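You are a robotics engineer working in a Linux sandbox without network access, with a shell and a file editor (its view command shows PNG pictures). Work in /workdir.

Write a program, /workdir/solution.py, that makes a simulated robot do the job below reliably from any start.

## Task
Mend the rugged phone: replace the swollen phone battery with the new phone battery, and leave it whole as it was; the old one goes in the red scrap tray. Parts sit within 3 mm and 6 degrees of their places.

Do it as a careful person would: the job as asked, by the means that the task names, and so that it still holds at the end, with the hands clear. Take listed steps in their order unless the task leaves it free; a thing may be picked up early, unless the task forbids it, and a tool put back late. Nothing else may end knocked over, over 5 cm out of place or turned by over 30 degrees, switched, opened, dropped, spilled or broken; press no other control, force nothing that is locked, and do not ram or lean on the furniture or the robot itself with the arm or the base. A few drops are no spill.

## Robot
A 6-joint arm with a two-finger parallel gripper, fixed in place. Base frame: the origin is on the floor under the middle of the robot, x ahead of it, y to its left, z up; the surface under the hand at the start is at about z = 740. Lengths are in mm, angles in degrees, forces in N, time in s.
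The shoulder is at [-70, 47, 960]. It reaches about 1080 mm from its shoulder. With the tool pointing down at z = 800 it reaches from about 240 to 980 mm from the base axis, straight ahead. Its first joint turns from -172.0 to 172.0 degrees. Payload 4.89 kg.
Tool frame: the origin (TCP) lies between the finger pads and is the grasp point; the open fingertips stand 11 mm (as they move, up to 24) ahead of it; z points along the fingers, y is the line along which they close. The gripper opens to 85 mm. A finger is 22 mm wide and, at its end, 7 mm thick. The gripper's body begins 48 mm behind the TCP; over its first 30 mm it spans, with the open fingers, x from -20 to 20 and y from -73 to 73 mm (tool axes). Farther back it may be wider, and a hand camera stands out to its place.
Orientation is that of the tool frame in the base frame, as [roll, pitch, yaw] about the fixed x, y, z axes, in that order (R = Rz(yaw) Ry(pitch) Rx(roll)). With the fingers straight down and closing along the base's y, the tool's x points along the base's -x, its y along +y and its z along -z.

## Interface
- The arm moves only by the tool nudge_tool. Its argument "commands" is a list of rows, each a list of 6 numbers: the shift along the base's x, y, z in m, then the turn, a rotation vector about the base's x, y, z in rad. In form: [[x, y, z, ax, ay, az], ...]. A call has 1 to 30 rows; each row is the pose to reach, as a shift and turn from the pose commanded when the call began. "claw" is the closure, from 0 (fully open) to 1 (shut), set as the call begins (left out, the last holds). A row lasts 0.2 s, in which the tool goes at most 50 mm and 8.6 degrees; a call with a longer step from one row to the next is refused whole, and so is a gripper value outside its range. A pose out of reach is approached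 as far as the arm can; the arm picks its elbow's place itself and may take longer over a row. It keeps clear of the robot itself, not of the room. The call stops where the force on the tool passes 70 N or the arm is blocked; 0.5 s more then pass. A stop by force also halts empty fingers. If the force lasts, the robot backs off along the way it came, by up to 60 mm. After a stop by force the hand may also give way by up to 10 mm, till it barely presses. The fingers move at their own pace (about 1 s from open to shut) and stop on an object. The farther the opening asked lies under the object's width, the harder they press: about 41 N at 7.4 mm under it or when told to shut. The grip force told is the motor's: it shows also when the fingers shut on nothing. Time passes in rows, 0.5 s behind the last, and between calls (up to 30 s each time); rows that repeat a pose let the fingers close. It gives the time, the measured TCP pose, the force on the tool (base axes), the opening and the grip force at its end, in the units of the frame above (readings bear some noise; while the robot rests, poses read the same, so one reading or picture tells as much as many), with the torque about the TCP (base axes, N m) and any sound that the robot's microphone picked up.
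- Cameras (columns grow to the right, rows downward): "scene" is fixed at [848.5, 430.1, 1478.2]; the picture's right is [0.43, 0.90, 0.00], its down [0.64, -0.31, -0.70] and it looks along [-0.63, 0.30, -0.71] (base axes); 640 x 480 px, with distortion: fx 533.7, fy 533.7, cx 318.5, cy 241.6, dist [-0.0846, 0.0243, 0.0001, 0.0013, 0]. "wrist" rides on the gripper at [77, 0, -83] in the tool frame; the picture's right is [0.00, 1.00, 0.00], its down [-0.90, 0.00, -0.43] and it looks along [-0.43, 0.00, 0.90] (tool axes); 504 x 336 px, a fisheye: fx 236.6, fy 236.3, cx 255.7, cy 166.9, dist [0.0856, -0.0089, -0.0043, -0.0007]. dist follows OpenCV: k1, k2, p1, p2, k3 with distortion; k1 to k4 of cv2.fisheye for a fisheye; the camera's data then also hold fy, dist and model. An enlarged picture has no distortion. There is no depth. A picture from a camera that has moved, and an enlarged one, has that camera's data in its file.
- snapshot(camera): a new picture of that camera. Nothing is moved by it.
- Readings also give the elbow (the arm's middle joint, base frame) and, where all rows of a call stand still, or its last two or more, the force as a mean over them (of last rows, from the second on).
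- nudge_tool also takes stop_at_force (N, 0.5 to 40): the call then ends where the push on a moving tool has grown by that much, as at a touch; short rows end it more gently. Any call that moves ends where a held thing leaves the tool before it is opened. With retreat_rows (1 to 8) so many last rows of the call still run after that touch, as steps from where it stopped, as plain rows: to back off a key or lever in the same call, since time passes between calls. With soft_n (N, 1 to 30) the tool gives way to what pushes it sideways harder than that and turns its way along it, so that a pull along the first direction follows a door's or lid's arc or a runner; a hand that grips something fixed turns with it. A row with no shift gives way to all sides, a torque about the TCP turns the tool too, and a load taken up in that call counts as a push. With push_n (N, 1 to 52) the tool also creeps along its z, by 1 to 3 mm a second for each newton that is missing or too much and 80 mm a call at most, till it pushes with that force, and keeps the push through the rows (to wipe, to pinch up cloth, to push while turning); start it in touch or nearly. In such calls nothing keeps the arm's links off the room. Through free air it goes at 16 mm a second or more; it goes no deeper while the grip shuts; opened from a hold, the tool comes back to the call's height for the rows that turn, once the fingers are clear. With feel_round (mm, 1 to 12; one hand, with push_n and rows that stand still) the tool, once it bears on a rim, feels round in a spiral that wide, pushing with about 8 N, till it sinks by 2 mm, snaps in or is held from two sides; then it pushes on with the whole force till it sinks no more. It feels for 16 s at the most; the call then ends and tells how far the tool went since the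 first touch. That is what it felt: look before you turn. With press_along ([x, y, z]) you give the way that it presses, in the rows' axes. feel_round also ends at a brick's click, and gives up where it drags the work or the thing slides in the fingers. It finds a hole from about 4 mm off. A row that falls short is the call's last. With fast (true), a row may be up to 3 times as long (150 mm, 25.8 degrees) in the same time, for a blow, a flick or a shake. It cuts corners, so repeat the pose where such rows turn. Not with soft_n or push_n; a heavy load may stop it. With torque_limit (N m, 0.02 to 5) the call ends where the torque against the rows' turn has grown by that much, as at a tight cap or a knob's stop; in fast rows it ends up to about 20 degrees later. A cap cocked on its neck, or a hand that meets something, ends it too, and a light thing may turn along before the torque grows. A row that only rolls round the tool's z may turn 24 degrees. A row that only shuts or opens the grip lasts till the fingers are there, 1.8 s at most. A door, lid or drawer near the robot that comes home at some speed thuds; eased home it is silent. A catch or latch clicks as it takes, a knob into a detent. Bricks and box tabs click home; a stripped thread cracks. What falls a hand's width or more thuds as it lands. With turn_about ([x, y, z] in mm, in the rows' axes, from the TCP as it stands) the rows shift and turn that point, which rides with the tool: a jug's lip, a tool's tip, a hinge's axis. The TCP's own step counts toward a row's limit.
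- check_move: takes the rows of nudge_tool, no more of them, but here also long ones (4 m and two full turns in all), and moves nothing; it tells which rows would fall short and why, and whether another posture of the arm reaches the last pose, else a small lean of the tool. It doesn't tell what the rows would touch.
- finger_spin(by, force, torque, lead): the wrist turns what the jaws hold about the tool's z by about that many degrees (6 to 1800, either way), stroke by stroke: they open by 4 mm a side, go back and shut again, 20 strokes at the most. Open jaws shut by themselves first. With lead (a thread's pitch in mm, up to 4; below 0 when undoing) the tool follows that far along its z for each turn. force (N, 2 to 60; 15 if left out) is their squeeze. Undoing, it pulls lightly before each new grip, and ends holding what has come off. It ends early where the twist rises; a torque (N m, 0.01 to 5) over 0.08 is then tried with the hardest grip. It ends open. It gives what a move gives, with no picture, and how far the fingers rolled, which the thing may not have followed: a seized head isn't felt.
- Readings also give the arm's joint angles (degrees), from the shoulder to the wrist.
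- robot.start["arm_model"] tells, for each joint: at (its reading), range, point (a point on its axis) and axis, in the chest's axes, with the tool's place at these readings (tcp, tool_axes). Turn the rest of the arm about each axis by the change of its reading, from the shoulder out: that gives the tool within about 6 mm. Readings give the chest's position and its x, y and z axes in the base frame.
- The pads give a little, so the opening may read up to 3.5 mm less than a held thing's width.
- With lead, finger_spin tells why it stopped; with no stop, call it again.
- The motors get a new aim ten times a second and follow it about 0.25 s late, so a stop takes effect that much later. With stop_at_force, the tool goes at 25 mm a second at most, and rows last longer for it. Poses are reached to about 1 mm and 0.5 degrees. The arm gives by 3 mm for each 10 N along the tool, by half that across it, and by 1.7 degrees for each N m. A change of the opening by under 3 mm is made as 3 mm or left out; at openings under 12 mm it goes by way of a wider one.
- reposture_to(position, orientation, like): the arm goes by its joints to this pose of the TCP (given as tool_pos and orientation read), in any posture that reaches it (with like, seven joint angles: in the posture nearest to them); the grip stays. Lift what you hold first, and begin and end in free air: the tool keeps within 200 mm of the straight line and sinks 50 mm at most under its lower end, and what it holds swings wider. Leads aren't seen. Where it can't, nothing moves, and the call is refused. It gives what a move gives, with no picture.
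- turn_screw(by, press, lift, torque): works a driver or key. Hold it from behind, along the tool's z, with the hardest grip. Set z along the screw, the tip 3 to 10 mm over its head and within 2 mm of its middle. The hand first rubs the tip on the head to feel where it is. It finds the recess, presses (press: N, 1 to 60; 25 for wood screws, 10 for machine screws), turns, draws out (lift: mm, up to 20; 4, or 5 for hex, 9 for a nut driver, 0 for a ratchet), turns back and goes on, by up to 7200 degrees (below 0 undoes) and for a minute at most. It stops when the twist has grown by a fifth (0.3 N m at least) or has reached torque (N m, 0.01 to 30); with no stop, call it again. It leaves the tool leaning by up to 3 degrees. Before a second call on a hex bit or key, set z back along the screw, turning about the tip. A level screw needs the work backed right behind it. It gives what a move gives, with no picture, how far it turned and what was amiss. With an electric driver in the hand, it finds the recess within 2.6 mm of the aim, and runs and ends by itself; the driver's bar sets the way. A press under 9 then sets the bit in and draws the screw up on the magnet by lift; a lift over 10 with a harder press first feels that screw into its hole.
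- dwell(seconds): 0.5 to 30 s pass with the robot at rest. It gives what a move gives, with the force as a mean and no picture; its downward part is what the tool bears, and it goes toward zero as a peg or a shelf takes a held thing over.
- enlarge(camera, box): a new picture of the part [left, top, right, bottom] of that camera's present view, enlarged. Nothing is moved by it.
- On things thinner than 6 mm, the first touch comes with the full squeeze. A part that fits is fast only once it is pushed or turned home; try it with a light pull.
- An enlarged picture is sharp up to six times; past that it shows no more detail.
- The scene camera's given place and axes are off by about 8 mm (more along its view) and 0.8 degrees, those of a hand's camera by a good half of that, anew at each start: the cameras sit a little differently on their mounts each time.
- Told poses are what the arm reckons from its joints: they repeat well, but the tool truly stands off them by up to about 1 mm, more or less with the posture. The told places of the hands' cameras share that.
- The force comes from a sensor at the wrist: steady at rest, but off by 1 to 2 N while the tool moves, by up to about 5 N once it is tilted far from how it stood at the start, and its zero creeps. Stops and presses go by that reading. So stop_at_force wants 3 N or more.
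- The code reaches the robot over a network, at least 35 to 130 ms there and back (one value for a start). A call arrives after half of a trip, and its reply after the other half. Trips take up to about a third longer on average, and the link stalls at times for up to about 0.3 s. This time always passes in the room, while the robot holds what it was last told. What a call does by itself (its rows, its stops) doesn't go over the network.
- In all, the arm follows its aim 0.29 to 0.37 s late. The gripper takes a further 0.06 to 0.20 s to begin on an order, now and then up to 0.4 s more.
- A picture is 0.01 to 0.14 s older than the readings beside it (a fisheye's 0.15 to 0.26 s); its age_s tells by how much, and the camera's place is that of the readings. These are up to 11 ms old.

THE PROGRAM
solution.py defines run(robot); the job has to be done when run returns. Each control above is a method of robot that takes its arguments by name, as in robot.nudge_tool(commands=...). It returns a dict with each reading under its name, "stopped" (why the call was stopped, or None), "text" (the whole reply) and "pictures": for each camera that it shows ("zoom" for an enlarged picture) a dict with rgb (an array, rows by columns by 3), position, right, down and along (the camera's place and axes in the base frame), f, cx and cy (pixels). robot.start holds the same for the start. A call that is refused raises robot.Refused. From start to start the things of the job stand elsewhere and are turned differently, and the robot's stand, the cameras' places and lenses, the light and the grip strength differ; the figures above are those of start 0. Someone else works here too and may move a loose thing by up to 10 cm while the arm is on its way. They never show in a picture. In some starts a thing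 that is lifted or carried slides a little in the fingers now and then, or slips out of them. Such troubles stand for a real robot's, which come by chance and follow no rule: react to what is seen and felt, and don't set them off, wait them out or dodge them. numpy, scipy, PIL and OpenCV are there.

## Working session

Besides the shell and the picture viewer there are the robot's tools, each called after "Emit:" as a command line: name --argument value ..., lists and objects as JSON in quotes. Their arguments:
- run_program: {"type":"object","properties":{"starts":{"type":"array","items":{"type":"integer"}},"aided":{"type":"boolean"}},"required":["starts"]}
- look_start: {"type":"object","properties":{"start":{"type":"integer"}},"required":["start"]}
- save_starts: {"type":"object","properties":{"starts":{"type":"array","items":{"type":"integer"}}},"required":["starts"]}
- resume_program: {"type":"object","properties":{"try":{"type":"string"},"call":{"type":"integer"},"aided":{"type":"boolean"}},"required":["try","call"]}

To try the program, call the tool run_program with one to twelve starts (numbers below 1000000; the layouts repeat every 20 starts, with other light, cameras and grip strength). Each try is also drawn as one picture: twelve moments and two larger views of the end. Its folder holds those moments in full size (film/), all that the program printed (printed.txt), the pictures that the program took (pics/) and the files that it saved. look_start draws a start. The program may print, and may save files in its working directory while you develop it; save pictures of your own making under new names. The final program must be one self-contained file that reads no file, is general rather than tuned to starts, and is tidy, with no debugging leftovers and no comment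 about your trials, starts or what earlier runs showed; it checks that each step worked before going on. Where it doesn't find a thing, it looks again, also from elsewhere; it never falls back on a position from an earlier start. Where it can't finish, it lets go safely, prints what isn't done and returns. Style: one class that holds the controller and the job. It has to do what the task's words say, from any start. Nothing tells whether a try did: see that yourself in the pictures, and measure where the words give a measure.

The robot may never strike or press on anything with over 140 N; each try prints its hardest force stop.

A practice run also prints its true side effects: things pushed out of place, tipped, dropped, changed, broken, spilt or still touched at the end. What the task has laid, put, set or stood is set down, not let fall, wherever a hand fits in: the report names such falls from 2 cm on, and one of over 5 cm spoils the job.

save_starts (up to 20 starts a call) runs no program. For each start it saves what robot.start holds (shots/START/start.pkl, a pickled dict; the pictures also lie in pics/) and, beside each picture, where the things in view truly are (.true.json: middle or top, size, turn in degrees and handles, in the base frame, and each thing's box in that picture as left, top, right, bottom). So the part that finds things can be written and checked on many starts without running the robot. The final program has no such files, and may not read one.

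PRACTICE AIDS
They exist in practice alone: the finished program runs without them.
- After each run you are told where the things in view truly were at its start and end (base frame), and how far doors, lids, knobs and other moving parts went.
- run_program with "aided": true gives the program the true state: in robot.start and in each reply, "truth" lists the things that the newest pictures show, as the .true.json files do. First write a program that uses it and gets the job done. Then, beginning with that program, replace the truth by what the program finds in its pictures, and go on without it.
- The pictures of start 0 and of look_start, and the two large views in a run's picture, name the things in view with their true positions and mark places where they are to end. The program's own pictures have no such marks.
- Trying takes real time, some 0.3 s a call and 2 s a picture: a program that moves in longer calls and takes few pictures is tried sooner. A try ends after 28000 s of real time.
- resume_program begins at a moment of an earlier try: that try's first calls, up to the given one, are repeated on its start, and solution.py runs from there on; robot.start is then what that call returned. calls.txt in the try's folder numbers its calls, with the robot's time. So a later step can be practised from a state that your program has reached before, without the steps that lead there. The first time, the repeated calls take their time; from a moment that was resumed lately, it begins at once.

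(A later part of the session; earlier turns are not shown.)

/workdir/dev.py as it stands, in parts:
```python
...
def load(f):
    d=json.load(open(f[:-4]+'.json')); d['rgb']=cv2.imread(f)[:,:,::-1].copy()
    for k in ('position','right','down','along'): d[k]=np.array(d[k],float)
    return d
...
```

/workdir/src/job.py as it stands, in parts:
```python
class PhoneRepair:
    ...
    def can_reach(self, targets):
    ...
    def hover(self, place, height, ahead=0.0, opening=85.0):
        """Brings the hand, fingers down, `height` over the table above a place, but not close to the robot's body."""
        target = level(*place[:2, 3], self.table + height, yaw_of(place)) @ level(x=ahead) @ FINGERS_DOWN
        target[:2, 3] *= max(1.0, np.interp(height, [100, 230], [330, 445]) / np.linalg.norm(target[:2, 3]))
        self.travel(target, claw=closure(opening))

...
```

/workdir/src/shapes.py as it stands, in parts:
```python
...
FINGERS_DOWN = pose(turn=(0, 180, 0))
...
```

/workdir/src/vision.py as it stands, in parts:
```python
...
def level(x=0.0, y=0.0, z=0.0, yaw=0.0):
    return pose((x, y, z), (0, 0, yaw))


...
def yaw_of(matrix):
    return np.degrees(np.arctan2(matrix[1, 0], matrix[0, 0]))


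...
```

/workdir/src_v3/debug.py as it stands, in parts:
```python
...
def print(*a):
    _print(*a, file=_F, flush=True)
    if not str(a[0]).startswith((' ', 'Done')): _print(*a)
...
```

```bash
cd /workdir && cat src/vision.py src/shapes.py
```

```text
"""Replaces the swollen battery of a rugged phone.

The back cover, the connector shield and the battery connector come off and are parked on bare table. The swollen
battery goes into the scrap tray, the new one into the phone, and the parts go back in reverse order. Things are
found by fitting their edges to the hand camera's pictures. Each step is repeated till a look shows it done, and a
part that has been moved or has slipped out of the fingers is searched for, stood upright and taken again.
"""
import functools
import itertools
from types import SimpleNamespace

import cv2
import numpy as np
from scipy.spatial.transform import Rotation

# ---------------------------------------------------------------------------------------------
# Poses are 4 x 4 matrices; lengths are in mm and angles in degrees.
# ---------------------------------------------------------------------------------------------


def pose(position=(0, 0, 0), turn=(0, 0, 0)):
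    """The pose with this position and rotation vector."""
    matrix = np.eye(4)
    matrix[:3, :3] = Rotation.from_rotvec(turn, degrees=True).as_matrix()
    matrix[:3, 3] = position
    return matrix


def level(x=0.0, y=0.0, z=0.0, yaw=0.0):
    return pose((x, y, z), (0, 0, yaw))


def turn_of(matrix):
    return Rotation.from_matrix(matrix[:3, :3]).as_rotvec(degrees=True)


def yaw_of(matrix):
    return np.degrees(np.arctan2(matrix[1, 0], matrix[0, 0]))


def tilt_of(matrix):
    return np.degrees(np.arccos(np.clip(matrix[2, 2], -1, 1)))


def between(first, second):
    """The second pose in the frame of the first."""
    return np.linalg.inv(first) @ second


def apply(matrix, points):
    return np.asarray(points, float) @ matrix[:3, :3].T + matrix[:3, 3]


def wrap(angle):
    return (angle + 180) % 360 - 180


def unit(vectors):
    return vectors / np.maximum(np.linalg.norm(vectors, axis=-1, keepdims=True), 1e-9)


def swing(start, end):
    """The smallest turn that takes one direction into another."""
    axis = np.cross(start, end) + (1e-7, 0, 0)
    return pose(turn=unit(axis) * np.degrees(np.arctan2(np.linalg.norm(axis), np.dot(start, end))))


def grid(*axes):
    return np.stack(np.meshgrid(*axes), axis=-1).reshape(-1, len(axes)).astype(float)


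# ---------------------------------------------------------------------------------------------
# Shapes. A block is (x0, x1, y0, y1, z0, z1). A table of edges has one row for each edge point:
# its place, the normal of its face, the outward direction in that face, the colour in which the
# inside exceeds the outside (zero for any contrast), and a radius if it shows only as a silhouette.
# ---------------------------------------------------------------------------------------------

UP = np.array([0.0, 0.0, 1.0])
WARM = np.array([0.707, 0.0, -0.707])
GREEN = np.array([-0.707, 0.707, 0.0])
LIGHT = np.full(3, 0.577)
ANY = np.zeros(3)


def line(start, end, z, colour, gap, radius=0.0):
    """A straight edge whose inside is on the left."""
    start, end = np.array(start, float), np.array(end, float)
    count = max(2, round(np.linalg.norm(end - start) / gap))
    dx, dy = unit(end - start)
    return np.array([[*(start + (end - start) * (i + 0.5) / count), z, *UP, dy, -dx, 0, *colour, radius]
                     for i in range(count)])


def box(x0, x1, y0, y1, z, colour, gap, radius=0.0, corner=0.5, sides="SENW"):
    ends = {"S": ((x0 + corner, y0), (x1 - corner, y0)), "E": ((x1, y0 + corner), (x1, y1 - corner)),
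            "N": ((x1 - corner, y1), (x0 + corner, y1)), "W": ((x0, y1 - corner), (x0, y0 + corner))}
    return np.vstack([line(*ends[side], z, colour, gap, radius) for side in sides])


def ring(x, y, r, z, colour, count, radius=0.0):
    angles = np.linspace(0, 2 * np.pi, count, endpoint=False)
    return np.array([[x + r * c, y + r * s, z, *UP, c, s, 0, *colour, radius]
                     for c, s in zip(np.cos(angles), np.sin(angles))])


def moved(edges, frame):
    turn = frame[:3, :3].T
    return np.column_stack([apply(frame, edges[:, :3]), edges[:, 3:6] @ turn, edges[:, 6:9] @ turn, edges[:, 9:]])


def silhouette(block, colour, gap, radius):
    """The edges of all faces of a rounded block."""
    low, high = np.array(block[::2], float), np.array(block[1::2], float)
    tables = []
    for turn in ((0, 0, 0), (180, 0, 0), (90, 0, 0), (-90, 0, 0), (0, 90, 0), (0, -90, 0)):
        frame = pose((low + high) / 2, turn)
        a, b, c = np.abs(((high - low) / 2 - radius) @ frame[:3, :3])
        sides = "SN" * int(a > 1) + "EW" * int(b > 1)
        tables.append(moved(box(-a, a, -b, b, c, colour, gap, radius, sides=sides), frame))
    return np.vstack(tables)


def shape(*tables, blocks=()):
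    """Edges, and the blocks that may hide them."""
    return SimpleNamespace(edges=np.vstack(tables), blocks=blocks)


def showing(model, eye):
    """The edge points of a shape that show from `eye`, their directions as seen from there, and their colours."""
    points, faces, normals, colours, radius = np.split(model.edges, [3, 6, 9, 12], axis=1)
    along, to_eye, rounded = np.cross(faces, normals), unit(eye - points), radius[:, 0] > 0
    outward = unit(np.cross(along, to_eye))
    points = points + radius * outward
    facing = (faces * to_eye).sum(1)
    keep = np.where(rounded, (facing > 0) & ((faces * outward).sum(1) > -0.05), facing > 0.25)
    start = points + 0.5 * np.where(rounded[:, None], outward, faces)
    for block in model.blocks:
        ends = (np.reshape(block, (3, 2)) + [0.1, -0.1] - start[..., None]) / (to_eye[..., None] + 1e-9)
        keep &= np.maximum(ends.min(2).max(1), 0) > ends.max(2).min(1)
    return points[keep], along[keep], outward[keep], colours[keep]


#SHAPES

# ---------------------------------------------------------------------------------------------
# Vision. A view is an undistorted picture with the pose of its camera.
# ---------------------------------------------------------------------------------------------


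def camera_pose(picture):
    matrix = pose(picture["position"])
    matrix[:3, :3] = Rotation.from_matrix(np.column_stack([picture[k] for k in ("right", "down", "along")])).as_matrix()
    return matrix


def project(view, points):
    local = (points - view.camera[:3, 3]) @ view.camera[:3, :3]
    return view.f * local[..., :2] / np.maximum(local[..., 2:], 1.0) + view.centre


def in_sight(view, points):
    """Which points lie inside the picture and aren't behind a finger."""
    pixels = project(view, points)
    seen = np.all((pixels > 2) & (pixels < np.array(view.rgb.shape[1::-1]) - 3), axis=-1)
    if view.tool is not None:
        to_tool, tip = np.linalg.inv(view.tool), fingertip(view.opening)
        eye = apply(to_tool, view.camera[:3, 3])
        ray = apply(to_tool, points) - eye
        for face in (12.0, -12.0):
            share = (face - eye[0]) / np.minimum(ray[..., 0], -1e-6)
            y, z = np.abs(eye[1] + share * ray[..., 1]), eye[2] + share * ray[..., 2]
            finger = (y > view.opening / 2 + 0.8) & (y < view.opening / 2 + 12 + 1.3 * (tip - z))
            seen &= ~((share < 1) & (z < tip + 1) & (finger | (z < -45)))
    return seen


def sample(view, points, blur):
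    """The colours at a 2-D array of points, smoothed over `blur` pixels."""
    pixels = project(view, points).astype(np.float32)
    image = cv2.GaussianBlur(view.rgb, (0, 0), max(blur, 0.4))
    return cv2.remap(image, pixels[..., 0], pixels[..., 1], cv2.INTER_LINEAR, borderMode=cv2.BORDER_REPLICATE)


def pixel_size(view, point):
    return float((point - view.camera[:3, 3]) @ view.camera[:3, 2]) / view.f


def plan(view, frame, half, cell):
    """The picture as seen from straight above the frame's xy plane, and where it is valid."""
    x, y = np.meshgrid(np.arange(-half[0], half[0] + cell / 2, cell), np.arange(-half[1], half[1] + cell / 2, cell))
    points = apply(frame, np.dstack([x, y, np.zeros_like(x)]))
    return sample(view, points, 0.5 * cell / max(pixel_size(view, frame[:3, 3]), 0.01)), in_sight(view, points)


def edge_hits(view, model, place, reach):
    """Looks across each visible edge of a shape for the strongest fitting step in colour."""
    edges = showing(model, apply(np.linalg.inv(place), view.camera[:3, 3]))
    keep = in_sight(view, apply(place, edges[0]))
    if keep.sum() < 8:
        return None
    points, along, outward, colours = (column[keep] for column in edges)
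    size = pixel_size(view, apply(place, points.mean(0)))
    step = max(reach / 10, 0.5 * size)
    count = max(4, round(reach / step))
    across = np.arange(-count - 3, count + 4) * step
    strip = points[:, None] + across[None, :, None] * outward[:, None]
    strip = np.concatenate([strip + shift * max(step, 1.5 * size) * along[:, None] for shift in (-1, 0, 1)])
    profile = sample(view, apply(place, strip), 0.8 * step / size).reshape(3, len(points), -1, 3).mean(0)
    drop = profile[:, :-4] - profile[:, 4:]
    strength = np.where(colours.any(1)[:, None], np.einsum("nsc,nc->ns", drop, colours), np.linalg.norm(drop, axis=2))
    offsets = across[3:-3]
    left, middle, right = strength[:, :-2], strength[:, 1:-1], strength[:, 2:]
    peaks = middle * (middle >= left) * (middle >= right)
    best = (np.sqrt(np.maximum(peaks, 0)) * (1 - 0.4 * (offsets / offsets[-1]) ** 2)).argmax(1)
    left, middle, right, peaks = (a[np.arange(len(points)), best] for a in (left, middle, right, peaks))
    offset = offsets[best] + step * np.clip(0.5 * (left - right) / np.minimum(left - 2 * middle + right, -1e-6), -1, 1)
    tangent = project(view, apply(place, points + along)) - project(view, apply(place, points))
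    return SimpleNamespace(view=view, points=points, normal=unit(tangent)[:, ::-1] * [1, -1], size=size,
                           pixels=project(view, apply(place, points + offset[:, None] * outward)),
                           weight=np.clip((peaks - 5) / 12, 0, 1), unseen=len(keep) - len(points))


def misses(sightings, place):
    """How far, in mm, a shape's edges lie from the steps that were found."""
    return np.concatenate([((project(s.view, apply(place, s.points)) - s.pixels) * s.normal).sum(1) * s.size
                           for s in sightings])


def robust_fit(errors, weight, start, spread, scale):
    """Gauss-Newton with Cauchy weights; `spread` tells how far each parameter may be from zero."""
    values, pull = np.array(start, float), np.diag(np.asarray(spread, float) ** -2)
    for _ in range(4):
        error = errors(values)
        slope = np.column_stack([(errors(values + 0.01 * axis) - error) / 0.01 for axis in np.eye(len(values))])
        trust = weight / (1 + (error / scale) ** 2) ** 2 / (3 * scale) ** 2
        values -= np.linalg.solve(slope.T @ (slope * trust[:, None]) + pull, slope.T @ (trust * error) + pull @ values)
    return values


def fit(views, model, guess, spread, reach=3.0):
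    """Fits a shape near `guess`. The score is the share of its visible edge points that the pictures confirm;
    it is never much better than that of the worst picture."""
    def placed(change):
        return guess @ pose(change[:3], change[3:])

    values = np.zeros(6)
    finest = max(0.45, 2.5 * pixel_size(views[0], guess[:3, 3]))
    for span in np.geomspace(max(reach, finest), finest, 5):
        sightings = [edge_hits(view, model, placed(values), span) for view in views]
        sightings = [sighting for sighting in sightings if sighting]
        if not sightings:
            return SimpleNamespace(place=guess, score=0.0, count=0, sightings=[])
        weight = np.concatenate([sighting.weight for sighting in sightings])
        values = robust_fit(lambda trial: misses(sightings, placed(trial)), weight, values, spread, 0.45 * span)
    place = placed(values)
    agreed = np.array([s.weight @ (np.abs(misses([s], place)) < 0.5 * finest) for s in sightings])
    seen = np.array([len(s.weight) for s in sightings])
    count = max(seen.sum(), (seen.sum() + sum(s.unseen for s in sightings)) / 2)
    return SimpleNamespace(place=place, score=min(agreed.sum() / count, (agreed / seen).min() + 0.12), count=count,
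                           sightings=sightings)


def candidates(view, model, frame, half, cell, stances, count):
    """Where a shape's edges show best within `half` of a frame. Each stance is tried at all turns about the
    frame's z; its `count` best poses are returned, those that explain the most edge first."""
    outlines = []
    for stance in stances:
        points, along, _, colours = showing(model, apply(np.linalg.inv(stance), 1e3 * UP))
        points, along = apply(stance, points)[:, :2], along @ stance[:3, :3].T
        keep = []
        for index in np.flatnonzero(np.hypot(along[:, 0], along[:, 1]) > 0.3):
            if np.all(np.linalg.norm(points[keep] - points[index], axis=1) > 1.8 * cell):
                keep.append(index)
        headings = np.degrees(np.arctan2(-along[keep, 0], along[keep, 1]))
        outlines.append((points[keep], headings, [*map(tuple, colours[keep])]))
    extent = max(np.linalg.norm(outline[0], axis=1).max() for outline in outlines)
    margin, width = int(extent / cell) + 2, 2 * int(half / cell) + 1
    image, valid = plan(view, frame, [(width // 2 + margin) * cell] * 2, cell)
    image = cv2.GaussianBlur(image, (0, 0), 0.9)
    valid = cv2.erode(valid.astype(np.float32), np.ones((3, 3)))
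    gx, gy = (cv2.Sobel(image, cv2.CV_32F, *order) / 4 for order in ((1, 0), (0, 1)))

    @functools.cache
    def answer(colour, sector):
        c, s = np.float32(np.cos(sector * np.pi / 8)), np.float32(np.sin(sector * np.pi / 8))
        across, along = -(c * gx + s * gy), c * gy - s * gx
        across, along = (g @ np.float32(colour) if any(colour) else np.linalg.norm(g, axis=2) for g in (across, along))
        contrast = np.maximum(across - 1.5 * np.abs(along), 0)
        return cv2.dilate(np.uint16(100 * valid * contrast / (contrast + 8)), np.ones((2, 2)))

    found = []
    for stance, (points, headings, colours) in zip(stances, outlines):
        best, best_yaw = np.zeros((2, width, width), np.uint16)
        for yaw in range(0, 360, min(10, int(np.degrees(2 * cell / extent)))):
            shifts = np.round(points @ level(yaw=yaw)[:2, :2].T / cell).astype(int) + margin
            sectors = np.round((headings + yaw) / 22.5).astype(int) % 16
            total = np.zeros_like(best)
            for (dx, dy), colour, sector in zip(shifts.tolist(), colours, sectors.tolist()):
                total += answer(colour, sector)[dy:dy + width, dx:dx + width]
            best_yaw[total > best] = yaw
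            best = np.maximum(best, total)
        for _ in range(count):
            row, column = np.unravel_index(best.argmax(), best.shape)
            if best[row, column] > 15 * len(points):
                shift = level((column - width // 2) * cell, (row - width // 2) * cell, 0, float(best_yaw[row, column]))
                found.append((float(best[row, column]) - 35 * len(points), frame @ shift @ stance))
            cv2.circle(best, (int(column), int(row)), int(0.4 * extent / cell) + 1, 0, -1)
    return [place for _, place in sorted(found, key=lambda item: -item[0])]
# How far a fit may stray from its guess: x, y, z and the turns about them.
LYING = (5, 5, 0.15, 0.1, 0.1, 5)
ROUGHLY = (15, 15, 10, 1, 1, 8)
ANYHOW = (10, 10, 10, 15, 15, 15)
HELD = (3, 2, 0.2, 0.2, 0.3, 4)
CARRIED = (0.3, 0.5, 0.5, 0.2, 1, 2)
SLID = (5, 0.5, 5, 0.2, 1, 2)
SURE = 0.6              # the score from which a fit is trusted
SLIDES = [(0, 0, -z) for z in np.arange(1, 8, 1.2)] + [(x, 0, 0) for x in np.arange(-6.5, 7)]

TABLE_GUESS = 740.0
PHONE_FLOOR = 22.0      # of the phone's inside, over the table
TRAY_FLOOR = 4.0
CARRY_HEIGHT = 41.0     # of a carried part's underside, over the table
FINGERS_DOWN = pose(turn=(0, 180, 0))


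class Setback(Exception):
    """A step didn't work."""


def describe(name, blocks, marks=None, **traits):
    """A thing made of blocks, with its origin on its underside.

    marks      the edges that show from above when it lies flat
    hull       the edges that show from any side
    shows      whether it is looked for from a direction with this z
    tint       points that have its telling colour, and that colour
    lettering  the strokes that are printed on it
    seat       its x in the phone
    grip       the x at which it is taken for fitting, and the fingertips' height
    holds      the ways to pinch it, the best first
    rests      the directions that may point up when it is put down, the best first
    parking    about where on the bench it is put down
    """
    corners = np.vstack([grid(block[:2], block[2:4], block[4:]) for block in blocks])
    low, high = corners.min(0), corners.max(0)
    traits = {"snaps": False, "shows": lambda z: z > 0.7, "lettering": None, "tint": None, "rests": [UP],
              "parking": (-25, -115), **traits}
    return SimpleNamespace(name=name, blocks=blocks, marks=marks, corners=corners, low=low, high=high, height=high[2],
                           middle=(low + high) / 2, extent=np.hypot(*(high - low)[:2]) / 2, **traits)


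def hold(axis, block, cost=0.0, squeeze=85.0, tilts=(0, 180)):
    """A pinch along an axis: the pads should cover the block and are told to close `squeeze` under its width.
    It serves only for a part whose tilt lies between `tilts`."""
    low, high = np.array(block[::2], float), np.array(block[1::2], float)
    width = (high - low)[axis]
    return SimpleNamespace(axis=axis, width=width, patch=grid(*np.linspace(low, high, 6).T), cost=cost, tilts=tilts,
                           shut=max(width - squeeze, 0))


def walls(x, y, thickness, top):
    return [(-x, x, y - thickness, y, 0, top), (-x, x, -y, thickness - y, 0, top),
            (x - thickness, x, -y, y, 0, top), (-x, thickness - x, -y, y, 0, top)]


def cover():
    blocks = [(-78, 78, -36, 36, 0, 16), (-17.4, 17.4, -17.4, 17.4, 16, 27)]
    marks = shape(box(-74.6, 74.6, -32.6, 32.6, 12.55, WARM, 5, radius=3.4, corner=4),
                  box(-72, -52.1, -2.9, 32.9, 16, -WARM, 2.5), ring(0, 0, 15.95, 25.6, -WARM, 36, radius=1.4))
    return describe("back cover", blocks, marks, hull=marks, seat=0, grip=(0, 17), snaps=True, parking=(0, -235),
                    holds=[hold(1, (-8, 8, -17.4, 17.4, 18, 26)), hold(0, (-17.4, 17.4, -8, 8, 18, 26), 0.5)])


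def shield():
    blocks = [(-12.9, 12.9, -28.4, 28.4, 11, 12), (-10, 4, -28.3, -20.5, 0, 11.3), (-10, 4, 20.5, 28.3, 0, 11.3)]
    holes = moved(np.vstack([ring(-3, y, 2, 0, -LIGHT, 8) for y in (-24.5, 24.5)]), pose(turn=(180, 0, 0)))
    letters = [[(-7.1, -1.7), (-7.1, 1.7), (-5.2, 1.7), (-4.7, 0.9), (-5.3, 0), (-7.1, 0)],
               [(-5.3, 0), (-4.5, -0.9), (-5.1, -1.7), (-7.1, -1.7)],
               [(-3.2, -1.8), (-1.6, 1.8), (0, -1.8)], [(-2.6, -0.7), (-0.6, -0.7)],
               [(0.5, 1.7), (7.4, 1.7)], [(2, 1.7), (2, -1.8)], [(5.9, 1.7), (5.9, -1.8)]]
    return describe("connector shield", blocks, shape(box(-12.8, 12.8, -28.3, 28.3, 12, ANY, 1.5)),
                    hull=shape(holes, *(silhouette(block, ANY, 2, 0.5) for block in blocks), blocks=blocks),
                    shows=lambda z: abs(z) > 0.2, lettering=letters, seat=-21, grip=(-2, 5.5), snaps=True,
                    holds=[hold(1, (-9, 4, -28.35, 28.35, 2, 12)),
                           hold(0, (-12.9, 12.9, -8, 8, 7, 11), 1.5, tilts=(0, 70)),
                           *(hold(0, (-10, 4, y - 3, y + 3, 1, 8), 2, tilts=(110, 180)) for y in (-24.5, 24.5))],
                    rests=[UP, unit(np.array([1, 0, 0.25]))])


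def plug():
    blocks = [(-6, 6, -9, 9, 0, 9.4), (4, 21, -7, 7, 8.5, 9.5)]
    patch = box(-4.5, 4.5, -7, 7, 9.6, -WARM, 0.8)
    return describe("battery connector", blocks, shape(patch, box(6.5, 21, -7, 7, 9.5, WARM, 0.8, sides="SEN")),
                    hull=shape(patch[::2], silhouette(blocks[0], WARM, 1.2, 0.8), silhouette(blocks[1], WARM, 1.2, 0.5),
                               blocks=blocks),
                    shows=lambda z: True, tint=(grid((-3, 0, 3, 9, 13, 17), [0], [8]), 3 * WARM / 8),
                    seat=-27.1, grip=(-0.5, 4.7), snaps=True, rests=[UP, np.array([1.0, 0, 0])],
                    holds=[hold(1, (-5, 5, -9, 9, 1, 9)), hold(2, (-5, 5, -8, 8, 0, 9.6)),
                           hold(0, (-6, 6, -7, 7, 1, 7), 3, tilts=(140, 180)),
                           hold(0, (-6, 21, -6, 6, 5, 8.5), 18, squeeze=3.5, tilts=(0, 110))])


def battery(name, stripe, label_height):
    block = (-36, 36, -23, 23, 0, 9)
    marks = shape(box(-33, 33, 8, 20, label_height, stripe, 2.5),
                  box(-33, 33, -20, 8.5, label_height, LIGHT, 1.8, sides="E"),
                  box(-36, -33.1, -10.9, 10.9, 9.1, WARM, 0.7, sides="SEN"))
    return describe(name, [block], marks, hull=shape(marks.edges, silhouette(block, ANY, 3, 3)),
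                    tint=(grid(range(-28, 29, 4), [14], [8]), stripe), seat=23.2, grip=(0, 1.3),
                    holds=[hold(1, (-8, 8, -23, 23, 1.5, 4.5)), hold(0, (-36, 36, -8, 8, 1.5, 4.5), 0.7)])


COVER, SHIELD, PLUG = cover(), shield(), plug()
OLD_BATTERY, NEW_BATTERY = battery("swollen battery", -GREEN, 7.1), battery("new battery", GREEN, 9.1)
TRAY = describe("scrap tray", [(-70, 70, -52, 52, 0, TRAY_FLOOR)] + walls(70, 52, 4, 22),
                shape(box(-68.5, 68.5, -50.5, 50.5, 20.5, -GREEN, 4, radius=1.5, corner=12)))
JIG = describe("phone in its jig", [(-116, 116, -52, 52, 0, 12), (-112, -78, -28, 28, 0, 23), (78, 112, -28, 28, 0, 23),
                                    (-78, 78, -36, 36, 0, PHONE_FLOOR)] + walls(78, 36, 3, 26.5))
THINGS = [COVER, SHIELD, PLUG, OLD_BATTERY, NEW_BATTERY, TRAY, JIG]


def gap_to(thing, place, points):
    """How far points are from a thing's outline as seen from above; negative inside it."""
    local = apply(np.linalg.inv(place), points)
    return np.maximum(thing.low - local, local - thing.high)[..., :2].max(-1)


def distance_to(thing, place, points):
    """How far points are from a thing's blocks; negative inside them."""
    local, blocks = apply(np.linalg.inv(place), points)[..., None, :], np.array(thing.blocks)
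    return np.maximum(blocks[:, ::2] - local, local - blocks[:, 1::2]).max(-1).min(-1)


# ---------------------------------------------------------------------------------------------
# The hand. A grip is a part, the hold on it and its pose in the tool frame.
# ---------------------------------------------------------------------------------------------

# The outside of the gripper's body, the camera and the wrist, in the tool frame.
HAND = np.vstack([grid((-22, 22), (-73, -36, 0, 36, 73), (-48, -78)), grid((52, 77, 102), (-25, 0, 25), (-58, -108)),
                  grid((-55, 55), (-55, 55), (-150, -300))])
PLAY = 9.0              # by which the fingers open wider than a part
MOST_LEAN = 56.0


def closure(opening):
    return float(np.clip(1 - opening / 85, 0, 1))


def fingertip(opening):
    """How far the fingertips stand ahead of the TCP."""
    return float(np.interp(opening, [20, 28, 36.3, 46.5, 60.9, 70.5, 85.2], [24, 23.6, 23, 21.7, 18.7, 16.1, 11]))


@functools.cache
def finger_points(width):
    """Points in the space that the fingers pass through as they close on `width`, in the tool frame."""
    x, out, back, side = grid(np.linspace(-11, 11, 7), (0, 0.5, 1), (0, 3, 7, 14, 30), (-1, 1)).T
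    return np.column_stack([x, side * (width / 2 + 2.2 + out * (PLAY + 0.2 * back)), fingertip(width) - back])


def grip_on(part, pinch, tool, place):
    return SimpleNamespace(part=part, hold=pinch, in_hand=between(tool, place))


def grasps(part, place):
    """Yields the holds and tool poses with which the pads cover enough of a part, each with a cost."""
    for pinch, side in itertools.product(part.holds, (1, -1)):
        across, patch, tip = side * place[:3, pinch.axis], apply(place, pinch.patch), fingertip(pinch.width)
        if abs(across[2]) > 0.8 or not pinch.tilts[0] <= tilt_of(place) <= pinch.tilts[1]:
            continue
        down, steepest = unit(across * across[2] - UP), pose(patch.mean(0))
        steepest[:3, :3] = np.column_stack([np.cross(across, down), across, down])
        for lean, shift, depth in grid(np.linspace(-55, 55, 13), (-8, -4, 0, 4, 8), (-3, -1.5, 0, 1.5, 3, 4.5)):
            tool = steepest @ pose(turn=(0, lean, 0)) @ pose((shift, 0, depth - tip))
            x, _, z = apply(np.linalg.inv(tool), patch).T
            covered = np.mean((np.abs(x) < 11.01) & (z < tip + 0.01))
            if covered > 0.3 and lean_of(tool) < MOST_LEAN:
                yield pinch, tool, pinch.cost + 3 * (1 - covered) + (lean_of(tool) / 50) ** 2 + abs(shift) / 20


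def lean_of(tool):
    return tilt_of(tool @ FINGERS_DOWN)


def stances(grip, tool):
    """Yields the tool's orientations in which a gripped part may be put down, each with a cost. A part that
    is let go a little short of a rest tips onto it; at worst it is put down as it was found."""
    ups = [(tool[2, :3], 14)]
    for rank, rest in enumerate(grip.part.rests):
        up = grip.in_hand[:3, :3] @ rest
        turn = turn_of(swing(up, -UP))
        for short in {min(ease, np.linalg.norm(turn)) for ease in (0, 8, 16)}:
            ups.append((apply(pose(turn=short * unit(turn)), up), 7 * rank + short / 12))
    for up, cost in ups:
        stance = swing(apply(FINGERS_DOWN, up), UP) @ FINGERS_DOWN
        fall = lowest(stance @ grip.in_hand, grip.part.corners) - lowest(stance, finger_points(grip.hold.width))
        if lean_of(stance) < MOST_LEAN and fall < 7:
            yield stance, cost + max(fall, 0) / 3 + (lean_of(stance) / 50) ** 2


def lowest(place, points):
    return apply(place, points)[:, 2].min()


def standing(grip, tool, spot):
    """The tool pose, turned as `tool`, at which the gripped part or a finger just stands on a spot."""
    x, y, _ = spot[:3, 3] - apply(tool @ grip.in_hand, grip.part.middle)
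    bottom = min(lowest(tool @ grip.in_hand, grip.part.corners), lowest(tool, finger_points(grip.hold.width)))
    return level(x, y, spot[2, 3] - bottom) @ tool
```

```bash
cd /workdir && cat src/vision2.py src/debug.py src/inject.py build.py
```

```text
def lettering_match(view, thing, place):
    """How well the lettering on a plate's nearer face agrees with the picture."""
    face, cell, half = place @ level(z=thing.height), 0.15, (10.5, 4.5)
    if between(face, view.camera)[2, 3] < 0:
        face = face @ pose((0, 0, -1), (0, 180, 0))
    grey = plan(view, face, half, cell)[0].mean(2)
    ink = np.zeros_like(grey)
    cv2.polylines(ink, [np.int32(np.round((np.array(s) + half) / cell)) for s in thing.lettering], False, -1.0, 4)
    grey, ink = (cv2.GaussianBlur(a, (0, 0), 1.5) - cv2.GaussianBlur(a, (0, 0), 7) for a in (grey, ink))
    return float(cv2.matchTemplate(grey, ink[6:-6, 6:-6], cv2.TM_CCOEFF_NORMED).max())


def likeness(view, thing, place):
    """How well the lettering or the colour that marks a thing out shows where it should; 1 is enough."""
    if thing.lettering:
        return lettering_match(view, thing, place) / 0.55
    if thing.tint:
        points, colour = thing.tint
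        return float(np.median(sample(view, apply(place, points[None]), 1)[0] @ colour) / 12)
    return 1.0


def identify(views, thing, model, guess, spread, reach=3.0):
    """Fits a thing near `guess` and tells it from look-alikes; its lettering shows which way round it lies."""
    found = fit(views, model, guess, spread, reach)
    ways = [found.place, found.place @ level(yaw=180)] if thing.lettering else [found.place]
    matches = [max(likeness(view, thing, way) for view in views) for way in ways]
    if matches[-1] > matches[0]:
        found = fit(views, model, ways[-1], spread, 1.5)
    found.score *= np.clip(max(matches), 0, 1)
    return found


def level_fits(view, thing, frame, half):
    """The likely poses of a thing that lies about level within `half` of a frame, the best first."""
    cell, top = float(np.clip(thing.extent / 28, 0.8, 3)), np.median(thing.marks.edges[:, 2])
    places = candidates(view, thing.marks, frame @ level(z=top), half, cell, [level(z=-top)], 5)
    fits = [fit([view], thing.marks, place, ROUGHLY, 2.5 * cell) for place in places]
    return sorted((found for found in fits if found.score > 0.4), key=lambda found: -found.score)


def fallen_fits(views, thing, centre, half, room):
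    """The poses, however turned, in which the views agree on a thing within `half` of a point, the best first.
    `room` tells how far points are from the thing's surroundings, on which it has to rest."""
    def evidence(found):
        return found.count * (found.score - 0.5)

    def landed(place, eye):
        steps = np.arange(-40, 40)[:, None] * unit(apply(place, thing.middle) - eye)
        free = room(apply(place, outside) + steps[:, None]).min(1) > -1
        return pose(steps[free.argmin()]) @ place

    outside = thing.hull.edges[:, :3]
    index = np.arange(150) + 0.5
    heights, angles = 1 - index / 75, index * np.pi * (3 - np.sqrt(5))
    sides = np.column_stack([*(np.sqrt(1 - heights ** 2) * [np.cos(angles), np.sin(angles)]), heights])
    stances = [swing(side, UP) @ pose(-thing.middle) for side in sides if thing.shows(side[2])]
    cell = float(np.clip(thing.extent / 24, 0.8, 3))
    fits = []
    for view in views:
        eye = view.camera[:3, 3]
        frame = pose(centre) @ swing(UP, eye - centre)
        rough = []
        for place in candidates(view, thing.hull, frame, half, cell, stances, 2)[:24]:
            middle = apply(place, thing.middle)
            place = pose(middle) @ swing(eye - centre, eye - middle) @ pose(-middle) @ place
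            rough.append(fit([view], thing.hull, landed(place, eye), ANYHOW, 2.5 * cell))
        for guess in sorted(rough, key=evidence)[-8:]:
            found = identify(views, thing, thing.hull, fit(views, thing.hull, guess.place, ANYHOW, 7).place, ANYHOW, 2)
            if -4 < room(apply(found.place, outside)).min() < 14:
                fits.append(found)
    return sorted(fits, key=evidence, reverse=True)


def adjust(sightings, guess, height_spread):
    """The correction of the camera's mounting and the level pose of a shape that explain all its sightings."""
    def errors(values):
        for sighting in sightings:
            sighting.view.camera = sighting.view.told @ pose(values[:3], values[3:6])
        return misses(sightings, guess @ level(*values[6:]))

    values = np.zeros(10)
    for scale in (20, 5, 1, 0.4):
        values = robust_fit(errors, np.concatenate([sighting.weight for sighting in sightings]), values,
                            (10, 10, 10, 1, 1, 1, 30, 30, height_spread, 5), scale)
    if np.median(np.abs(errors(values))) > 0.4:
        raise Setback("the views of the phone don't agree")
    return pose(values[:3], values[3:6]), guess @ level(*values[6:])


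def bare_table(view, frame, half, cell):
    """Which cells around the frame show nothing but the table top."""
    image, valid = plan(view, frame, half, cell)
    image = np.log(cv2.GaussianBlur(image, (0, 0), 0.8) + 10)
    light = image.mean(2)
    tint = image - light[..., None]
    off_colour = np.linalg.norm(tint - np.median(tint[valid], axis=0), axis=2) > 0.11
    off_light = np.abs(light - np.median(light[valid])) > 0.55
    uneven = cv2.morphologyEx(light, cv2.MORPH_GRADIENT, np.ones((3, 3))) > 0.1
    return valid & ~(off_colour | off_light | uneven)


# ===== development logging =====
import pickle, time, traceback
_LOG = []
_F = open('log.txt', 'w'); _print = print
def print(*a):
    _print(*a, file=_F, flush=True)
    if not str(a[0]).startswith((' ', 'Done')): _print(*a)
def _p6(T): return np.round(np.r_[T[:3,3],Rotation.from_matrix(T[:3,:3]).as_euler('xyz',degrees=True)],2).tolist()
_S = {'quiet': 0}
def _rel(T): return _p6(between(_S['job'].phone, T) if _S['job'].phone is not None else T)
def _name(model):
    for t in THINGS:
        if t.marks is model: return t.name, 'marks'
        if getattr(t, 'hull', None) is model: return t.name, 'hull'
_fit = fit
def _keep(views, model, guess, spread, reach, r):
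    j = _S['job']; n, kind = _name(model)
    print('      fit', n, kind, 'pic', [v.n for v in views], spread[2], 'score %.2f' % r.score, _rel(r.place))
    _LOG.append(dict(ns=[v.n for v in views], name=n, kind=kind, guess=guess, spread=spread, reach=reach, place=r.place, score=r.score, phone=j.phone, table=j.table, cameras=[v.camera.copy() for v in views], mount=j.mount))
def fit(views, model, guess, spread, reach=3.0):
    r = _fit(views, model, guess, spread, reach)
    if not _S['quiet']: _keep(views, model, guess, spread, reach, r)
    return r
_ff = fallen_fits
def fallen_fits(views, thing, *a):
    _S['quiet'] = 1; t = time.process_time(); F = _ff(views, thing, *a); _S['quiet'] = 0
    print('      fallen %.0fs' % (time.process_time() - t), [v.n for v in views])
    for r in F[:1]: _keep(views, thing.hull, r.place, ANYHOW, 1, r)
    return F
_lk = likeness
def likeness(*a):
    r = _lk(*a)
    if not _S['quiet'] and r != 1: print('      likeness %.2f' % r)
    return r
_VIEWS = {}
_look = PhoneRepair.look
def look(self, *a, **k):
    v = _look(self, *a, **k); v.n = len(_VIEWS); _S['calls'] += 1
    _VIEWS[v.n] = {**vars(v), 'rgb': cv2.imencode('.png', v.rgb.astype(np.uint8))[1]}
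    return v
PhoneRepair.look = look
_nudge = PhoneRepair.nudge
def nudge(self, poses, **o):
    try: return _nudge(self, poses, **o)
    finally:
        r = self.reading; _S['calls'] += 1
        print('    #%d t%.0f' % (_S['calls'], r['t']), _rel(self.tool() @ FINGERS_DOWN), 'err', np.round(self.tool()[:3,3]-self.aim[:3,3],1).tolist(), 'F', r['wrist_force'], 'op', r['opening'], r['grip_force'], 'j6', r['joint angles'][-1], (r['stopped'] or '')[:90], ' '.join(l[:150] for l in r['text'].splitlines() if l.startswith(('heard', 'out of'))))
PhoneRepair.nudge = nudge
def _trace(name):
    f = getattr(PhoneRepair, name)
    def g(self, *a, **k):
        print('  >', name, *[x.name for x in a if hasattr(x, 'name')]); t = time.process_time()
        r = f(self, *a, **k)
        if name == 'calibrate': print('  CALIB mount', _p6(self.mount), 'phone', _p6(self.phone))
        if name == 'height_over': print('  HEIGHT %.2f' % r, _p6(between(a[0], self.tool() @ self.grip.in_hand)))
        if name == 'check_grip': print('  GRIP', self.grip.part.name, _p6(FINGERS_DOWN @ self.grip.in_hand))
        if name in ('measure', 'survey'): print('  ' + name.upper(), a[0].name, None if r is None else _rel(r))
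        if name == 'free_spots': print('  SPOTS', [_rel(s)[:2] for s in r])
        if name == 'can_reach': _S['calls'] += 1; print('  REACH', r)
        if name == 'plan_transfer':
            T = a[1] @ np.linalg.inv(r[0].in_hand)
            print('  PLAN %.0fs' % (time.process_time() - t), a[0].name, 'axis', r[0].hold.axis, 'grasp', _rel(T @ FINGERS_DOWN), 'room %.1f' % self.room(apply(T, finger_points(r[0].hold.width))).min(), 'goal', _rel(r[1] @ FINGERS_DOWN), 'part', _rel(r[1] @ r[0].in_hand))
        return r
    setattr(PhoneRepair, name, g)
for _n in ('measure','survey','calibrate','recognise','observe','pick','set_down','insert','check_grip','height_over','free_spots','release','plan_transfer','can_reach'): _trace(_n)
def run(robot):
    j = _S['job'] = PhoneRepair(robot); _S['calls'] = 0
    #HOOK
    try: j.run()
    except Exception: print('CRASH', traceback.format_exc())
    pickle.dump((_VIEWS, _LOG), open('log.pkl', 'wb'))
def hook(j):
    rng=np.random.default_rng(int(abs(j.robot.start['pictures']['scene']['position'][0])*1000)+SEED)
    todo={SHIELD.name:[1,1],PLUG.name:[1,1],OLD_BATTERY.name:[1],NEW_BATTERY.name:[1],COVER.name:[0,1]}
    phase={}; travel=j.travel
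    def t(target,**o):
        g=j.grip
        if g and np.linalg.norm((target-j.aim)[:2,3])>60 and lean_of(target)<3 and lean_of(j.aim)<3:
            n=g.part.name; k=int(len(j.fitted)>0 and g.part.snaps)
            if todo[n][k] and rng.random()<(.9 if g.part in (SHIELD,PLUG) else .6):
                todo[n][k]=0
                j.rise(j.aloft(j.aim,g)[2,3],15); P=j.path(j.aim,j.aloft(target,g),15); P=P[:max(1,min(20,int(rng.random()*len(P))))]
                j.nudge(P); print('DROP',n,_rel(j.tool()@g.in_hand))
                if g.part in (SHIELD,PLUG) and rng.random()<.4:
                    j.move(level(z=14)@j.aim); j.move(j.tool_for(j.tool()@g.in_hand@pose(turn=(0,rng.uniform(30,50)*(1 if g.in_hand[0,0]<0 else -1),0))))
                j.grip=None; j.fingers(g.hold.width+10); j.grip=g; j.fingers(0,rows=8)
        return travel(target,**o)
    j.travel=t
SEED=1
import sys
R=lambda n: open('/workdir/src/%s.py'%n).read()
s=R('vision').replace('#SHAPES\n',R('shapes'))+R('vision2')+R('job')
if len(sys.argv)>1:
    s+=R('debug')
    if len(sys.argv)>2: s=s.replace('def run(robot):\n    j =',R(sys.argv[2])+'\ndef run(robot):\n    j =').replace('#HOOK','hook(j)')
open('/workdir/solution.py','w').write(s)
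```

```bash
cd /workdir && python3 - <<'E'
s=open('src/job.py').read()
old='''        """Brings the hand, fingers down, `height` over the table above a place, but not close to the robot's body."""
        target = level(*place[:2, 3], self.table + height, yaw_of(place)) @ level(x=ahead) @ FINGERS_DOWN
        target[:2, 3] *= max(1.0, np.interp(height, [100, 230], [330, 445]) / np.linalg.norm(target[:2, 3]))
'''
new='''        """Brings the hand, fingers down, `height` over the table above a place, or as near to it as the arm gets."""
        target = level(*place[:2, 3], self.table + height, yaw_of(place)) @ level(x=ahead) @ FINGERS_DOWN
        target[:2, 3] *= max(1.0, np.interp(height, [100, 230], [330, 445]) / np.linalg.norm(target[:2, 3]))
        while np.linalg.norm(target[:2, 3]) > 800 and not self.can_reach([level(z=20) @ target]):
            target[:2, 3] *= 0.98
'''
assert old in s
open('src/job.py','w').write(s.replace(old,new))
E
python3 build.py d && awk 'length>120' src/job.py; ls shots | head -30; python3 - <<'E'
import json,glob,pickle,numpy as np
for k in range(20):
    f=glob.glob('/workdir/shots/%d/pics/*scene*.true.json'%k) or glob.glob('/workdir/shots/%d/*scene*.true.json'%k)
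    if not f: print(k,'none'); continue
    t=json.load(open(f[0])); s=pickle.load(open('/workdir/shots/%d/start.pkl'%k,'rb'))
    T=t if isinstance(t,list) else t.get('things',t)
    if k==0: print(T)
    print(k,s['chest position'],s['tool_pos'])
E
```

```text
0
1
10
11
12
13
14
15
16
17
18
19
2
3
4
5
6
7
8
9
[{'name': 'new phone battery', 'centre': [57.0, 694.0, 744.0], 'size': [72.0, 46.0, 9.0], 'yaw': 50.0, 'tilt': 0, 'foot_top_z': [740.0, 749.0], 'box': [240, 189, 279, 211]}, {'name': 'phone back cover', 'centre': [310.0, 695.0, 776.0], 'size': [156.0, 72.0, 27.0], 'yaw': 0.0, 'tilt': 0, 'foot_top_z': [762.0, 789.0], 'box': [279, 238, 355, 317]}, {'name': 'red scrap tray', 'top': [535.0, 710.0, 744.0], 'size': [130.0, 94.0], 'yaw': 0.0}]
0 [-0.1, -0.0, 960.1] [83.4, 459.9, 1013.9]
1 [0.1, 0.2, 960.0] [455.9, 255.6, 1016.0]
2 [-0.1, 0.1, 959.9] [-7.1, 449.4, 1073.6]
3 [0.1, 0.2, 960.0] [472.3, 267.2, 997.0]
4 [-0.0, 0.1, 960.1] [295.0, 372.3, 1000.9]
5 [-0.0, -0.2, 959.8] [287.4, 444.6, 1039.3]
6 [0.2, -0.0, 960.2] [445.7, 394.1, 1034.9]
7 [0.0, -0.0, 960.0] [539.7, 150.2, 1013.5]
8 [0.1, 0.0, 959.9] [312.2, 297.6, 1003.6]
9 [-0.1, -0.1, 959.9] [-216.5, 545.2, 1011.8]
10 [0.0, 0.1, 960.3] [-144.6, 422.6, 996.3]
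11 [0.0, -0.1, 960.1] [405.3, 317.6, 1083.5]
12 [-0.1, 0.2, 960.3] [595.1, 199.6, 1063.9]
13 [0.1, -0.1, 960.0] [-70.4, 610.6, 1018.1]
14 [-0.2, 0.0, 959.9] [207.0, 581.8, 1056.9]
15 [0.1, 0.0, 960.0] [-12.2, 480.0, 1058.6]
16 [-0.0, -0.1, 959.9] [-56.9, 597.7, 1078.0]
17 [0.1, -0.1, 960.1] [364.8, 400.5, 985.2]
18 [-0.0, -0.1, 959.9] [503.4, 286.2, 1054.5]
19 [-0.1, -0.0, 960.1] [521.4, 206.9, 1090.1]
```

```bash
cd /workdir && python3 - <<'E'
import json,glob,pickle,numpy as np
for k in range(20):
    f=glob.glob('/workdir/shots/%d/pics/*scene*.true.json'%k) or glob.glob('/workdir/shots/%d/*scene*.true.json'%k)
    t=json.load(open(f[0]))
    T=t if isinstance(t,list) else t.get('things',t)
    print(k,[(o['name'][:9],(o.get('centre') or o.get('top'))[:2],round(np.hypot(*(o.get('centre') or o.get('top'))[:2])),o['yaw']) for o in T])
E
```

```text
0 [('new phone', [57.0, 694.0], 696, 50.0), ('phone bac', [310.0, 695.0], 761, 0.0), ('red scrap', [535.0, 710.0], 889, 0.0)]
1 [('new phone', [132.0, 659.0], 672, -83.0), ('phone bac', [310.0, 545.0], 627, 0.0), ('red scrap', [535.0, 560.0], 774, 0.0), ('scrap tra', [535.0, 560.0], 774, 0.0)]
2 [('new phone', [266.0, 631.0], 685, 173.0), ('phone bac', [260.0, 545.0], 604, 0.0), ('red scrap', [485.0, 560.0], 741, 0.0)]
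3 [('new phone', [-6.0, 434.0], 434, -150.0), ('phone bac', [210.0, 545.0], 584, 0.0), ('red scrap', [435.0, 560.0], 709, 0.0), ('scrap tra', [435.0, 560.0], 709, 0.0), ('speed con', [635.0, 520.0], 821, 0.0), ('motor arm', [756.0, 512.0], 913, -178.0)]
4 [('new phone', [25.0, 783.0], 783, -123.0), ('phone bac', [210.0, 695.0], 726, 0.0), ('red scrap', [435.0, 710.0], 833, 0.0), ('scrap tra', [435.0, 710.0], 833, 0.0)]
5 [('new phone', [75.0, 488.0], 494, -52.0), ('phone bac', [360.0, 545.0], 653, 0.0), ('red scrap', [585.0, 560.0], 810, 0.0), ('leaflet', [275.0, 773.0], 820, -13.0), ('scrap tra', [585.0, 560.0], 810, 0.0)]
6 [('new phone', [416.0, 485.0], 639, -16.0), ('phone bac', [605.0, 308.0], 679, -45.0), ('red scrap', [774.0, 159.0], 790, -45.0)]
7 [('new phone', [591.0, 89.0], 598, -72.0), ('phone bac', [545.0, -210.0], 584, -90.0), ('red scrap', [560.0, -435.0], 709, -90.0)]
8 [('new phone', [143.0, 365.0], 392, 106.0), ('phone bac', [260.0, 545.0], 604, 0.0), ('red scrap', [485.0, 560.0], 741, 0.0), ('scrap tra', [485.0, 560.0], 741, 0.0)]
9 [('new phone', [-15.0, 580.0], 580, 176.0), ('phone bac', [210.0, 645.0], 678, 0.0), ('red scrap', [435.0, 660.0], 790, 0.0)]
10 [('new phone', [63.0, 666.0], 669, 180.0), ('phone bac', [210.0, 545.0], 584, 0.0), ('red scrap', [435.0, 560.0], 709, 0.0)]
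11 [('new phone', [75.0, 734.0], 738, -165.0), ('phone bac', [210.0, 645.0], 678, 0.0), ('red scrap', [435.0, 660.0], 790, 0.0)]
12 [('new phone', [349.0, 718.0], 798, -20.0), ('phone bac', [310.0, 595.0], 671, 0.0), ('red scrap', [535.0, 610.0], 811, 0.0)]
13 [('new phone', [149.0, 565.0], 584, 28.0), ('phone bac', [360.0, 595.0], 695, 0.0), ('red scrap', [585.0, 610.0], 845, 0.0)]
14 [('new phone', [200.0, 369.0], 420, 27.0), ('phone bac', [260.0, 545.0], 604, 0.0), ('red scrap', [485.0, 560.0], 741, 0.0), ('leaflet', [320.0, 765.0], 829, 12.0), ('scrap tra', [485.0, 560.0], 741, 0.0)]
15 [('new phone', [73.0, 646.0], 650, 74.0), ('phone bac', [310.0, 645.0], 716, 0.0), ('red scrap', [535.0, 660.0], 850, 0.0)]
16 [('new phone', [358.0, 658.0], 749, 12.0), ('phone bac', [310.0, 545.0], 627, 0.0), ('red scrap', [535.0, 560.0], 774, 0.0)]
17 [('new phone', [242.0, 540.0], 592, 165.0), ('phone bac', [360.0, 695.0], 783, 0.0), ('red scrap', [585.0, 710.0], 920, 0.0), ('scrap tra', [585.0, 710.0], 920, 0.0)]
18 [('new phone', [69.0, 646.0], 650, -52.0), ('phone bac', [310.0, 645.0], 716, 0.0), ('red scrap', [535.0, 660.0], 850, 0.0)]
19 [('new phone', [217.0, 399.0], 454, 23.0), ('phone bac', [310.0, 545.0], 627, 0.0), ('red scrap', [535.0, 560.0], 774, 0.0)]
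```

Emit:
run_program --starts '[117,137,120,124]' --aided true

```text
start 117: the program ran to its end; ended at 380 s after 271 calls; force stops 0; side effects: none; picture: runs/023_start117/film.png
truly, at the start (base frame, mm): new phone battery middle [241.0, 540.0, 744.0], turned 165.0 degrees; phone back cover middle [360.0, 695.0, 776.0], turned 0.0 degrees; red scrap tray top [585.0, 710.0, 744.0], turned 0.0 degrees
truly, at the end (base frame, mm): phone back cover middle [360.0, 695.0, 776.0], turned 0.0 degrees; swollen phone battery middle [585.0, 710.0, 748.0], turned 0.0 degrees; red scrap tray top [585.0, 710.0, 744.0], turned 0.0 degrees; scrap tray middle [585.0, 710.0, 751.0], turned 0.0 degrees; speed controller middle [785.0, 670.0, 744.0], turned 0.0 degrees; flight controller middle [785.0, 760.0, 744.0], turned 0.0 degrees; drone camera middle [785.0, 833.0, 752.0], turned 0.0 degrees; leaflet middle [433.0, 944.0, 873.0], turned 17.0 degrees; motor arm middle [906.0, 720.0, 757.0], turned 178.0 degrees; motor arm middle [906.0, 662.0, 757.0], turned -178.0 degrees; motor arm middle [906.0, 785.0, 757.0], turned -179.0 degrees; motor arm middle [906.0, 845.0, 757.0], turned 179.0 degrees

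start 137: the program ran to its end; ended at 425 s after 284 calls; force stops 0; side effects: none; picture: runs/023_start137/film.png
truly, at the start (base frame, mm): new phone battery middle [242.0, 540.0, 744.0], turned 165.0 degrees; phone back cover middle [360.0, 695.0, 776.0], turned 0.0 degrees; red scrap tray top [585.0, 710.0, 744.0], turned 0.0 degrees
truly, at the end (base frame, mm): phone back cover middle [360.0, 695.0, 776.0], turned 0.0 degrees; swollen phone battery middle [586.0, 709.0, 748.0], turned 0.0 degrees; red scrap tray top [585.0, 710.0, 744.0], turned 0.0 degrees; scrap tray middle [585.0, 710.0, 751.0], turned 0.0 degrees; speed controller middle [785.0, 670.0, 744.0], turned 0.0 degrees; flight controller middle [785.0, 760.0, 744.0], turned 0.0 degrees; drone camera middle [785.0, 832.0, 752.0], turned 0.0 degrees; leaflet middle [433.0, 944.0, 873.0], turned 16.0 degrees; motor arm middle [906.0, 720.0, 757.0], turned 178.0 degrees; motor arm middle [906.0, 661.0, 757.0], turned -178.0 degrees; motor arm middle [906.0, 784.0, 757.0], turned -179.0 degrees; motor arm middle [906.0, 845.0, 757.0], turned 179.0 degrees
Trying again: the fingers didn't close on the back cover.

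start 120: the program ran to its end; ended at 383 s after 272 calls; force stops 0; side effects: none; picture: runs/023_start120/film.png
truly, at the start (base frame, mm): new phone battery middle [57.0, 694.0, 744.0], turned 50.0 degrees; phone back cover middle [310.0, 695.0, 776.0], turned 0.0 degrees; red scrap tray top [535.0, 710.0, 744.0], turned 0.0 degrees
truly, at the end (base frame, mm): phone back cover middle [310.0, 695.0, 776.0], turned 0.0 degrees; swollen phone battery middle [535.0, 710.0, 748.0], turned 0.0 degrees; red scrap tray top [535.0, 710.0, 744.0], turned 0.0 degrees; scrap tray middle [535.0, 710.0, 751.0], turned 0.0 degrees; speed controller middle [735.0, 670.0, 744.0], turned 0.0 degrees; flight controller middle [735.0, 760.0, 744.0], turned 0.0 degrees; leaflet middle [441.0, 948.0, 873.0], turned -2.0 degrees; drone camera middle [735.0, 832.0, 752.0], turned 0.0 degrees; motor arm middle [856.0, 720.0, 757.0], turned 178.0 degrees; motor arm middle [856.0, 661.0, 757.0], turned -178.0 degrees; motor arm middle [856.0, 784.0, 757.0], turned -179.0 degrees; motor arm middle [856.0, 845.0, 757.0], turned 179.0 degrees
Trying again: the fingers didn't close on the new battery.

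start 124: the program ran to its end; ended at 414 s after 289 calls; force stops 0; side effects: none; picture: runs/023_start124/film.png
truly, at the start (base frame, mm): new phone battery middle [25.0, 783.0, 744.0], turned -123.0 degrees; phone back cover middle [210.0, 695.0, 776.0], turned 0.0 degrees; red scrap tray top [435.0, 710.0, 744.0], turned 0.0 degrees; scrap tray middle [435.0, 710.0, 751.0], turned 0.0 degrees; speed controller middle [635.0, 670.0, 744.0], turned 0.0 degrees
truly, at the end (base frame, mm): phone back cover middle [210.0, 695.0, 776.0], turned 0.0 degrees; swollen phone battery middle [435.0, 709.0, 748.0], turned 0.0 degrees; red scrap tray top [435.0, 710.0, 744.0], turned 0.0 degrees; scrap tray middle [435.0, 710.0, 751.0], turned 0.0 degrees; speed controller middle [635.0, 670.0, 744.0], turned 0.0 degrees; flight controller middle [635.0, 760.0, 744.0], turned 0.0 degrees; drone camera middle [635.0, 832.0, 752.0], turned 0.0 degrees; leaflet middle [318.0, 989.0, 873.0], turned 7.0 degrees; motor arm middle [756.0, 720.0, 757.0], turned 178.0 degrees; motor arm middle [756.0, 661.0, 757.0], turned -178.0 degrees; motor arm middle [756.0, 785.0, 757.0], turned -179.0 degrees; motor arm middle [756.0, 845.0, 757.0], turned 179.0 degrees
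Trying again: the fingers didn't close on the back cover.
```

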